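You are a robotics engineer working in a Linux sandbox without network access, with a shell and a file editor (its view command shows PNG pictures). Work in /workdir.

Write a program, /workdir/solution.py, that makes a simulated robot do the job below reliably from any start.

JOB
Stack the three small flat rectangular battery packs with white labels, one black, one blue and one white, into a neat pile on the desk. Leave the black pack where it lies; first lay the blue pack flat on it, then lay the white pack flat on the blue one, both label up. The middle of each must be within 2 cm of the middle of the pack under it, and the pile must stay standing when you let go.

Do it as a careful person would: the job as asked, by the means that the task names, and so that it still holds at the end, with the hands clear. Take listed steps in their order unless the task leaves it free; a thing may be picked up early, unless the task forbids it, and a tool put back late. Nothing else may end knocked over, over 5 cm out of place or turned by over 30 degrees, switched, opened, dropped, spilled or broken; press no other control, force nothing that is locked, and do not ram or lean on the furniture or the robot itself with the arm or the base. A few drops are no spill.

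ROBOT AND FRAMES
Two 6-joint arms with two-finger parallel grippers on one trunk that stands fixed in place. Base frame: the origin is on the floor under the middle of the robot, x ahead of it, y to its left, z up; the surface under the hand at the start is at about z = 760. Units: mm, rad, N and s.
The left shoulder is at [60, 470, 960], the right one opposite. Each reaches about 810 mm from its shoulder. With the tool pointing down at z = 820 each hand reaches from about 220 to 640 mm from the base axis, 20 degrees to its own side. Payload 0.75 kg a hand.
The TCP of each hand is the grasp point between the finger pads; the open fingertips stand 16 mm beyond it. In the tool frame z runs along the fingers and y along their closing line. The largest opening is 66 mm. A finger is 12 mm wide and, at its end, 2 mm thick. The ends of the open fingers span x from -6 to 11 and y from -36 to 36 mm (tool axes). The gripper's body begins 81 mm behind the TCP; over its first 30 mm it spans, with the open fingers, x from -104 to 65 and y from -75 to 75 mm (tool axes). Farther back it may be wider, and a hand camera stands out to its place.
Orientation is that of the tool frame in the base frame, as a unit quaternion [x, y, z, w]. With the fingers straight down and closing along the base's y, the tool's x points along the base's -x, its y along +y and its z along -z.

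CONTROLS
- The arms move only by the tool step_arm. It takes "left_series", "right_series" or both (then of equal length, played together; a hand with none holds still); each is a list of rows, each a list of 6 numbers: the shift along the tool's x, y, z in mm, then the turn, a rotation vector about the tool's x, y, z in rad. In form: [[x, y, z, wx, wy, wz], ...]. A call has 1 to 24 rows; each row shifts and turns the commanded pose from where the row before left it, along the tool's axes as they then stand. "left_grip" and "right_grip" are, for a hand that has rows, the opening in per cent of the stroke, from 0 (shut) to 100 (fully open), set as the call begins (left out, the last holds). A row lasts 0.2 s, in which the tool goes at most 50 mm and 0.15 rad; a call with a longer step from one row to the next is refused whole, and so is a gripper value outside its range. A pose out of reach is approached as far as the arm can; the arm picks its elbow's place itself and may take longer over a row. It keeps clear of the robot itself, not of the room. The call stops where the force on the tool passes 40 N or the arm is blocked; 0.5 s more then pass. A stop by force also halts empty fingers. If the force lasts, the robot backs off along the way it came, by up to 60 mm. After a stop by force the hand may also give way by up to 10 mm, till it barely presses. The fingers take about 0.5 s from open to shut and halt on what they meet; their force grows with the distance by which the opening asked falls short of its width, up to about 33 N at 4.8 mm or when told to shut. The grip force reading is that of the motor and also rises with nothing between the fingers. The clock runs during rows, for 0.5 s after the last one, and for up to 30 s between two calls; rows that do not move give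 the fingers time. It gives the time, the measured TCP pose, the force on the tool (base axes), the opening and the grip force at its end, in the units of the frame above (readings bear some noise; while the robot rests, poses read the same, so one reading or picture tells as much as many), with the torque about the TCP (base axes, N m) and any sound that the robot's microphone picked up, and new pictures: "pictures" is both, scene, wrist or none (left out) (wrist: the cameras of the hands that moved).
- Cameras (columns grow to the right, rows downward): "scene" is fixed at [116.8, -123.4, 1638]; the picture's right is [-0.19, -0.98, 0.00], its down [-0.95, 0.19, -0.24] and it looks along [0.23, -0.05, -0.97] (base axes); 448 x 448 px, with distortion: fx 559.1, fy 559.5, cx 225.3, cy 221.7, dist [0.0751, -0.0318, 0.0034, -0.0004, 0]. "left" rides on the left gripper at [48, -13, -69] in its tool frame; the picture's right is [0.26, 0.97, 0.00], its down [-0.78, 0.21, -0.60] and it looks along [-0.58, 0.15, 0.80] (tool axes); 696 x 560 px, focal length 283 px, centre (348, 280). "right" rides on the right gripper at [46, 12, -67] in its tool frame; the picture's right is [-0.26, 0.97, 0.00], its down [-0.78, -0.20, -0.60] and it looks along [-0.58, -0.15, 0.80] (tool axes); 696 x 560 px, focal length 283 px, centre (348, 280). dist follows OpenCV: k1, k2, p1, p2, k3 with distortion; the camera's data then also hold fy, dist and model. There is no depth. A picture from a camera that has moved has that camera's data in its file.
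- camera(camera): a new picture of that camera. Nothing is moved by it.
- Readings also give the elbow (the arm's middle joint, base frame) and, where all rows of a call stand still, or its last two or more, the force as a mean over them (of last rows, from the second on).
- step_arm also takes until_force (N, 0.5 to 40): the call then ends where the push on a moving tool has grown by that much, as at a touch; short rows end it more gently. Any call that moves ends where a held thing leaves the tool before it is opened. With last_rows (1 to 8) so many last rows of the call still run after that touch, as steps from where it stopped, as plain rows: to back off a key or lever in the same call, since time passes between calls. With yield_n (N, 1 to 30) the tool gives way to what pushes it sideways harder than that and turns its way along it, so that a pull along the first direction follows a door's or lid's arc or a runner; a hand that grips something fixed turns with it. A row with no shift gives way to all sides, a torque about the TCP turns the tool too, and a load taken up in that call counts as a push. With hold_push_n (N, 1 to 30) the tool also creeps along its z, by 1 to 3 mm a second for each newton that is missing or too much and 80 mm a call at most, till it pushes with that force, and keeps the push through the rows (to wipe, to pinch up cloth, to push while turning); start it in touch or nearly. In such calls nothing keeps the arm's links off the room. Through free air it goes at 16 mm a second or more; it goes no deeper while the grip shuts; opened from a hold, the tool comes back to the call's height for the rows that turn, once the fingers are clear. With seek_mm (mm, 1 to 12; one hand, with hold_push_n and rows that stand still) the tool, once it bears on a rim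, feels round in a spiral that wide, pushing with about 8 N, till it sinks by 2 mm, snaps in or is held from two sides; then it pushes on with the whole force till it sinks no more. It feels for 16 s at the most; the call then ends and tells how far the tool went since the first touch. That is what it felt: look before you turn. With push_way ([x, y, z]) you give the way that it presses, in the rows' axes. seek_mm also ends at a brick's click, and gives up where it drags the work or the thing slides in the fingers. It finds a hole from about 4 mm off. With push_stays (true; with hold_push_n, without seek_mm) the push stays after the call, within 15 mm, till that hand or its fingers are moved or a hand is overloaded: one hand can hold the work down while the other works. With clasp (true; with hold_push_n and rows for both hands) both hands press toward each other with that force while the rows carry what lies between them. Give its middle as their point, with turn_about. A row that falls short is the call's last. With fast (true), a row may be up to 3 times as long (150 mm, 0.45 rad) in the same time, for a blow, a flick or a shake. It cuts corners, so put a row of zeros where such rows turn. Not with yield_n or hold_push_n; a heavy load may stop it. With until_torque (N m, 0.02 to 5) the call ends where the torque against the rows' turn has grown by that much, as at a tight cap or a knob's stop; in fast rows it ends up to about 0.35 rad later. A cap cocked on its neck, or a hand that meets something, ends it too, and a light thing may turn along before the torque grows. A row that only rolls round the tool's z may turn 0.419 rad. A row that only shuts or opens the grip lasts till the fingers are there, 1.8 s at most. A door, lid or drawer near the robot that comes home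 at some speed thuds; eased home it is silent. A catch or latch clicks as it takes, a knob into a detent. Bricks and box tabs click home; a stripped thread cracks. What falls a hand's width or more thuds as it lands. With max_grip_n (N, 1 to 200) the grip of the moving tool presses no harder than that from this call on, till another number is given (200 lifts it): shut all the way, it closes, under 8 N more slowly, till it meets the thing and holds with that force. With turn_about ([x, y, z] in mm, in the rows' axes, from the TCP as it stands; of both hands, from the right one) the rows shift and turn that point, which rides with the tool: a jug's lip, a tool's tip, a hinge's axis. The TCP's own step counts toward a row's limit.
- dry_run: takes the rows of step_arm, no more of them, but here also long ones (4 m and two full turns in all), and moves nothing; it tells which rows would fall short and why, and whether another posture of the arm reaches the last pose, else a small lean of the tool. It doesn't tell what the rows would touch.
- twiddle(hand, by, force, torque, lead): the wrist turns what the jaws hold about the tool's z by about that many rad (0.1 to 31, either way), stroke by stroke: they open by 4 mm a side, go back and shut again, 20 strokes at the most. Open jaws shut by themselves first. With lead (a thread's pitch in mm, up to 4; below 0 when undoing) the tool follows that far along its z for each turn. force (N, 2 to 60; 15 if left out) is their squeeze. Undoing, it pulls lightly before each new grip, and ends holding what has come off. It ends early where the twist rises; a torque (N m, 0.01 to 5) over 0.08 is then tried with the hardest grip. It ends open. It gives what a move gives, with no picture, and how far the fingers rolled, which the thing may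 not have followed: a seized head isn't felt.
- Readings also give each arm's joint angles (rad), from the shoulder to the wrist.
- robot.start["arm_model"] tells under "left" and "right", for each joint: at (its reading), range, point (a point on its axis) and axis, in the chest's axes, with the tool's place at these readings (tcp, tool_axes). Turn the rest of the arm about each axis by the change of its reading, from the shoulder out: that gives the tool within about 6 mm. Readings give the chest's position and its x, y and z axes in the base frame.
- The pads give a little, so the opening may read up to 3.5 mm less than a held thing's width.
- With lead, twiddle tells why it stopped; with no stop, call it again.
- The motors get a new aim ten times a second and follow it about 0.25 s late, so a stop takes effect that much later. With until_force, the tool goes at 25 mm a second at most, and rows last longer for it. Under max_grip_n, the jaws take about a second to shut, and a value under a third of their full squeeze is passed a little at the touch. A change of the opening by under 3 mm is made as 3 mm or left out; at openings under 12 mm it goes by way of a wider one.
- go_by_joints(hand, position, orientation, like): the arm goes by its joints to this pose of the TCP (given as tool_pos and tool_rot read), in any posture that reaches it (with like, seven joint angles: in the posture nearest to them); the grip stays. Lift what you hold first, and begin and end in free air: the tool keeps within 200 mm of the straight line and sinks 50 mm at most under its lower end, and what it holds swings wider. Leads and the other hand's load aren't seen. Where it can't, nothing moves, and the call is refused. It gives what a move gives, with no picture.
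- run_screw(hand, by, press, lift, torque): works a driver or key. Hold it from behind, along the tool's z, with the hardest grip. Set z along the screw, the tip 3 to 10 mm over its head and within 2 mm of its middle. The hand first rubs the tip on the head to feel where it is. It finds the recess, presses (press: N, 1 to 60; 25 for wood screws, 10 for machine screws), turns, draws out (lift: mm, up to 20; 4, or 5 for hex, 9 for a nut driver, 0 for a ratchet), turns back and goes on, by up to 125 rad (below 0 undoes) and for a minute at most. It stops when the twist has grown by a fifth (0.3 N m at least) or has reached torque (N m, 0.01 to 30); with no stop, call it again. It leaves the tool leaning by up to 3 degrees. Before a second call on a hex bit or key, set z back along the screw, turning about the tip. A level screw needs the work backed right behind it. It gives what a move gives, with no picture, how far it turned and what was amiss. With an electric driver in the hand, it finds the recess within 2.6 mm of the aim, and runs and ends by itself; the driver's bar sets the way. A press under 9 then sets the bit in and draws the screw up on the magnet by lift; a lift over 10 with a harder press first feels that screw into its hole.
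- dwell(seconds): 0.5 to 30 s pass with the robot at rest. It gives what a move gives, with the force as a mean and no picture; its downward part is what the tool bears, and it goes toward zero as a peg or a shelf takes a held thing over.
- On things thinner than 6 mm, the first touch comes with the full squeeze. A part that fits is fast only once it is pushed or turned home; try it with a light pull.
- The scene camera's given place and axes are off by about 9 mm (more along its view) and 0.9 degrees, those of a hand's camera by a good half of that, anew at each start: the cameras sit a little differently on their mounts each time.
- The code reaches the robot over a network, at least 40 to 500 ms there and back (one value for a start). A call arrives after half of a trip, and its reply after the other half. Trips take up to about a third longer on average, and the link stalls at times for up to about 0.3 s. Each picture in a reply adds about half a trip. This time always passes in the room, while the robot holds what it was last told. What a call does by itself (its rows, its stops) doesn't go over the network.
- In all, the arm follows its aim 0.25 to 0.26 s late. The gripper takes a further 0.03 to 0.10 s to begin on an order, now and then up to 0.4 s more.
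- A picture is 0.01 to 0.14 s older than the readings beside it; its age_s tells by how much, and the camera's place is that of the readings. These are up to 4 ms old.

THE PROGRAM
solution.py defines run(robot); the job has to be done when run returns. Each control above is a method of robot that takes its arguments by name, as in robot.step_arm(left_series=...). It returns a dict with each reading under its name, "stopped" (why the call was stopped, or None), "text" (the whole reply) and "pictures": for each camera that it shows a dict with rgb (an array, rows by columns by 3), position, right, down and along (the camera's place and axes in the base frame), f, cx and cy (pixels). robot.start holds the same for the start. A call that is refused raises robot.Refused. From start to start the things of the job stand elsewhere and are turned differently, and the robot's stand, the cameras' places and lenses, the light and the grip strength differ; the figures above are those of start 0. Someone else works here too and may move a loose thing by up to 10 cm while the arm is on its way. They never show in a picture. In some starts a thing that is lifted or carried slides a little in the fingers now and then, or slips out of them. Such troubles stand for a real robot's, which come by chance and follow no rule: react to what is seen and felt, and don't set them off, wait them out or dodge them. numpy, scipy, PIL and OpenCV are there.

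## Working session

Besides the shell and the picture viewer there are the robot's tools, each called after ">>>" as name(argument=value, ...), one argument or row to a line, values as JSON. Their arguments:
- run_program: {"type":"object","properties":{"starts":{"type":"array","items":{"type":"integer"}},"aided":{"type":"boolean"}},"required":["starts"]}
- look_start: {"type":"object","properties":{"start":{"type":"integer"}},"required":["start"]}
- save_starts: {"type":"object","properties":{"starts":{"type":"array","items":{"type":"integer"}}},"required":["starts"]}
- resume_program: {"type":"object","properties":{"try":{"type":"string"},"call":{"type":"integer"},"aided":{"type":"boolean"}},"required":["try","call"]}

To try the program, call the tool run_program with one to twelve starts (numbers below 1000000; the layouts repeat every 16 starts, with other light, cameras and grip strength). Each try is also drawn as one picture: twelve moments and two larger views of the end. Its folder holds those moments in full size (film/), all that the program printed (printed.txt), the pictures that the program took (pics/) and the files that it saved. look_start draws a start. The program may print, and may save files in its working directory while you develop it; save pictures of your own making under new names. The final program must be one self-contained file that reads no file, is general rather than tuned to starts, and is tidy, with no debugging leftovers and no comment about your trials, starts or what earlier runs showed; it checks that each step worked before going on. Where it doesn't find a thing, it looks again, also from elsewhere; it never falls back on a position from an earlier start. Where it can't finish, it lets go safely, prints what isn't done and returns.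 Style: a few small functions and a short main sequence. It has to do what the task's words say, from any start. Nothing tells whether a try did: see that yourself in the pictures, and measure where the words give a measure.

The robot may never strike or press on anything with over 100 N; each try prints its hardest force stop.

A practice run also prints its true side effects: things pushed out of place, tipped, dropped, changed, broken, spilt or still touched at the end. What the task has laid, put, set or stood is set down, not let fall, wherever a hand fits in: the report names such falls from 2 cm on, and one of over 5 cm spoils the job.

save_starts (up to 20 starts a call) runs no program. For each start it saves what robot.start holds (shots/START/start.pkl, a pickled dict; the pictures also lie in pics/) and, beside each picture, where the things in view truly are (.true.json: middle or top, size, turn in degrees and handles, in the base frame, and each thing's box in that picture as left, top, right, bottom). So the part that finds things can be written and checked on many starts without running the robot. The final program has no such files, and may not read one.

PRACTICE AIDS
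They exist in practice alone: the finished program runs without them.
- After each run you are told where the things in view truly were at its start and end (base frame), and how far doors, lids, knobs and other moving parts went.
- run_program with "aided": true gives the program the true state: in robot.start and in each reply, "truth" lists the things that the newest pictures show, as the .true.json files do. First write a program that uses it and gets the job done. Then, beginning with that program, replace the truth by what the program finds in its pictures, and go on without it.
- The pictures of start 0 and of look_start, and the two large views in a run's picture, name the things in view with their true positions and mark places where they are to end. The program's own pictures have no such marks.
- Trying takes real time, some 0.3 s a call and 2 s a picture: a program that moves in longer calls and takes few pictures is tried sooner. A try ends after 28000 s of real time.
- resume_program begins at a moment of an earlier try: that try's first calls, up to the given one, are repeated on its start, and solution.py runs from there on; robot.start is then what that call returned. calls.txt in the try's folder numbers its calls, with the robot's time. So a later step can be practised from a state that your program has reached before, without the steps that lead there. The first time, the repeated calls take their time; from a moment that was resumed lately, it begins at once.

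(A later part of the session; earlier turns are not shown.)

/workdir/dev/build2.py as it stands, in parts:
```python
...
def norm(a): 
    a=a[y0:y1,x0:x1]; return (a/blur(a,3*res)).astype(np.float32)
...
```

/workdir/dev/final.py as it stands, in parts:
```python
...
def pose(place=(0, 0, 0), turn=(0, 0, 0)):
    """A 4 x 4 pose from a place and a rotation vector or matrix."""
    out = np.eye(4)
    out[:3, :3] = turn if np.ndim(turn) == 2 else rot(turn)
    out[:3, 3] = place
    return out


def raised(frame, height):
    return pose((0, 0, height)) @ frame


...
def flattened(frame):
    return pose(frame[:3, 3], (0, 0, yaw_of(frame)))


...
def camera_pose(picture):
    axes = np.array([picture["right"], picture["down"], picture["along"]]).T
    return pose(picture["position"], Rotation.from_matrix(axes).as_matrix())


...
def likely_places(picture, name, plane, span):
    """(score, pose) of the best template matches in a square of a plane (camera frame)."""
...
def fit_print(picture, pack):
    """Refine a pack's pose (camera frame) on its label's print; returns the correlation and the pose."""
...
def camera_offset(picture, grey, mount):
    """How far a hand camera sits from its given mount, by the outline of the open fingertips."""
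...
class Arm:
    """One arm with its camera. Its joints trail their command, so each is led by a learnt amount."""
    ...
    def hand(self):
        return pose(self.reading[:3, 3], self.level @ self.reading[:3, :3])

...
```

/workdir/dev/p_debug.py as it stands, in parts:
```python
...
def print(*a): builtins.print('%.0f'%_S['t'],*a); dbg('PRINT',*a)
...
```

```bash
cd /workdir && nproc && cat > dev/slides_pics.py <<'E'
import sys,glob,json,itertools,pickle,numpy as np,cv2
from multiprocessing import Pool
sys.path.insert(0,'/workdir/dev')
from final import *
cv2.setNumThreads(1)
def load(f):
    p=json.load(open(f[:-4]+'.json')); p['rgb']=cv2.imread(f)[...,::-1].copy(); return p
def mount(side):
    s=1 if side=='left' else -1
    R=np.array([[0.26*s,0.97,0],[-0.78,0.21*s,-0.6],[-0.58,0.15*s,0.8]]).T
    return inv(Arm.TIPS)@pose((47,-13*s,-68),Rotation.from_matrix(R).as_matrix())
def one(d):
    prev=None; seq=[]; G={}; MM={}
    for side in ('left','right'):
        G[side]=mount(side); fs=sorted(glob.glob(d+'/pics/*_%s.png'%side))[:3]
        grey=np.max([load(f)['rgb'].mean(2,dtype=np.float32) for f in fs],0)
        MM[side]=G[side]@pose(camera_offset(load(fs[0]),grey,G[side]))
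    for n,f in enumerate(sorted(glob.glob(d+'/pics/*.png'))):
        side=f[:-4].split('_')[-1]
        if side=='scene' or '/000_' in f: continue
        p=load(f); M=MM[side]; hand=camera_pose(p)@inv(G[side]); cam=hand@M
        if hand[2,3]>850: prev=None; continue
        def starts():
            if prev is not None: yield prev
            for z in (8,0,16,-10):
                for name in ('blue','white'):
                    for _,pk in likely_places(p,name,inv(cam)@raised(flattened(hand),z),100)[:3]: yield pk
        got=None
        for s in starts():
            m,pk=fit_print(p,s)
            if m>0.7 and norm((M@pk)[:3,3])<30: got=pk;break
        prev=got
        if got is not None: seq.append((n,f.split('/')[-1][:3],hand[:3,3],(M@got)[:3,3]))
    pickle.dump(seq,open('/workdir/dev/seq_%s.pkl'%d.split('/')[-1],'wb'))
    out=[]; held=0
    for (i,a,h0,v0),(j,b,h1,v1) in zip(seq,seq[1:]):
        dh,dv=norm(h1-h0),norm(v1-v0)
        if j-i==1 and dh>12:
            if dv<1.2: held+=1
            elif dv<0.55*dh and v0[2]>0: out.append('%s hand %.0f pack %s'%(b,dh,np.round(v1-v0,1).tolist()))
    return '%s fits %d steady moves %d slides: %s'%(d.split('/')[-1],len(seq),held,'; '.join(out))
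if __name__=='__main__':
    with Pool(4) as P:
        for l in P.imap(one,['/workdir/runs/022_start101','/workdir/runs/022_start102']+sorted(glob.glob('/workdir/runs/%s_*'%sys.argv[1]))): print(l,flush=True)
E
time OMP_NUM_THREADS=1 python3 dev/slides_pics.py 023
```

```text
2
022_start101 fits 35 steady moves 10 slides: 079 hand 31 pack [0.4, -0.0, -1.6]
022_start102 fits 60 steady moves 14 slides: 262 hand 49 pack [0.6, 0.1, -1.0]; 264 hand 49 pack [-0.8, -0.1, 1.4]
023_start112 fits 36 steady moves 7 slides: 086 hand 51 pack [0.0, -0.0, -3.1]; 166 hand 40 pack [-0.2, 0.1, -5.2]
023_start113 fits 51 steady moves 15 slides: 
023_start114 fits 63 steady moves 20 slides: 
023_start115 fits 47 steady moves 13 slides: 
023_start116 fits 56 steady moves 15 slides: 
023_start117 fits 46 steady moves 17 slides: 
023_start118 fits 53 steady moves 14 slides: 
023_start119 fits 47 steady moves 11 slides: 
023_start120 fits 56 steady moves 13 slides: 
023_start121 fits 31 steady moves 9 slides: 
023_start122 fits 40 steady moves 13 slides: 
023_start123 fits 35 steady moves 11 slides: 
real	3m19.404s
user	6m31.648s
sys	0m1.223s
```

```bash
cd /workdir && python3 - <<'E'
import pickle,glob,numpy as np
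for f in sorted(glob.glob('dev/seq_02*.pkl')):
    seq=pickle.load(open(f,'rb')); s=''; last=None
    for i,a,h,v in seq:
        if v[2]>1.5: s+=(' ' if last==i-1 else ' | ')+'%.0f'%v[2]; last=i
    print(f[8:-4],s)
E
python3 - <<'E'
import numpy as np
d={112:((370,-114),(369,-116),(369,-115)),113:((424,60),(425,60),(425,60)),114:((492,-56),(491,-55),(489,-54)),115:((402,-142),(402,-142),(401,-143)),116:((403,-116),(404,-116),(406,-115)),117:((433,-14),(433,-13),(433,-13)),118:((463,23),(460,21),(462,21)),119:((422,-81),(423,-81),(422,-82)),120:((227,63),(227,66),(229,63)),121:((367,15),(366,15),(366,15)),122:((433,154),(433,154),(434,154)),123:((338,97),(339,97),(337,97))}
print(max(np.linalg.norm(np.diff(v,axis=0),axis=1).max() for v in d.values()))
E
md5sum /workdir/solution.py
```

```text
022_start101  | 8 8 6 6 6 6 6 6 6 6 6 6 | 8 8 8 8 8 8 8 8 8 8 8
022_start102  | 7 7 7 7 7 7 7 7 7 7 7 7 | 10 10 10 10 10 10 9 9 9 9 9 9 | 5 8 8 8 | 8 6 5 8 8 8 8 7 8 8 8 8 8 8
023_start112  | 5 7 11 10 10 10 10 7 7 7 7 7 7 7 | 11 8 8 8 8 3 3 3 3 3 3
023_start113  | 10 10 10 10 10 10 10 10 10 10 | 7 9 9 9 9 9 9 9 9 9 9 | 5 10 10 10 10 10 10 10 10 10 10 10 10
023_start114  | 9 9 9 9 9 9 9 9 9 9 | 7 7 7 7 7 7 7 7 7 7 7 7 | 7 7 7 7 7 7 7 7 7 7 7 | 7 7 6 6 6 6 6 6 6 6 6 6
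023_start115  | 9 8 8 8 8 8 8 8 8 8 | 9 9 9 10 10 10 10 10 10 10 10 10 | 10 11 11 11 11 11 11 11 11 11
023_start116  | 9 10 10 10 9 10 10 10 9 9 9 9 | 7 10 10 10 10 10 10 10 10 10 10 10 10 10 10 10 | 11 9 9 9 9 8 8 8 8 8 8 8 8
023_start117  | 10 10 10 10 10 10 10 10 10 10 10 10 | 7 7 7 7 7 8 8 7 8 8 8 | 7 7 7 7 7 7 7 7 7 7 7
023_start118  | 7 7 7 7 7 7 7 7 7 7 7 | 10 10 9 9 9 9 9 9 9 9 9 9 9 9 9 9 9 | 6 8 6 6 6 6 6 6 6 6 6 6 6 6
023_start119  | 10 9 9 9 9 9 9 9 8 9 | 8 10 10 10 10 10 10 10 10 10 10 10 | 9 9 10 10 10 10 9 10 10
023_start120  | 9 9 9 9 9 9 9 9 9 9 9 9 9 9 9 9 | 10 11 11 10 9 9 9 9 9 9 9 9 9 | 9 8 8 8 8 8 8 8 8 8 8
023_start121  | 7 7 6 6 6 6 6 6 6 6 6 6 | 8 8 8 8 8 8 8 8 8 8 8 8
023_start122  | 10 11 11 11 11 11 11 11 11 11 11 | 10 8 10 11 11 11 11 11 11 11 11 11 10 10 10 10 10 10
023_start123  | 9 9 9 9 9 9 9 9 9 9 9 9 | 8 8 8 8 8 8 8 8 8 8 8 8 8
3.605551275463989
a00037726766e325f8ffd6e9be3e5e39  /workdir/solution.py
```

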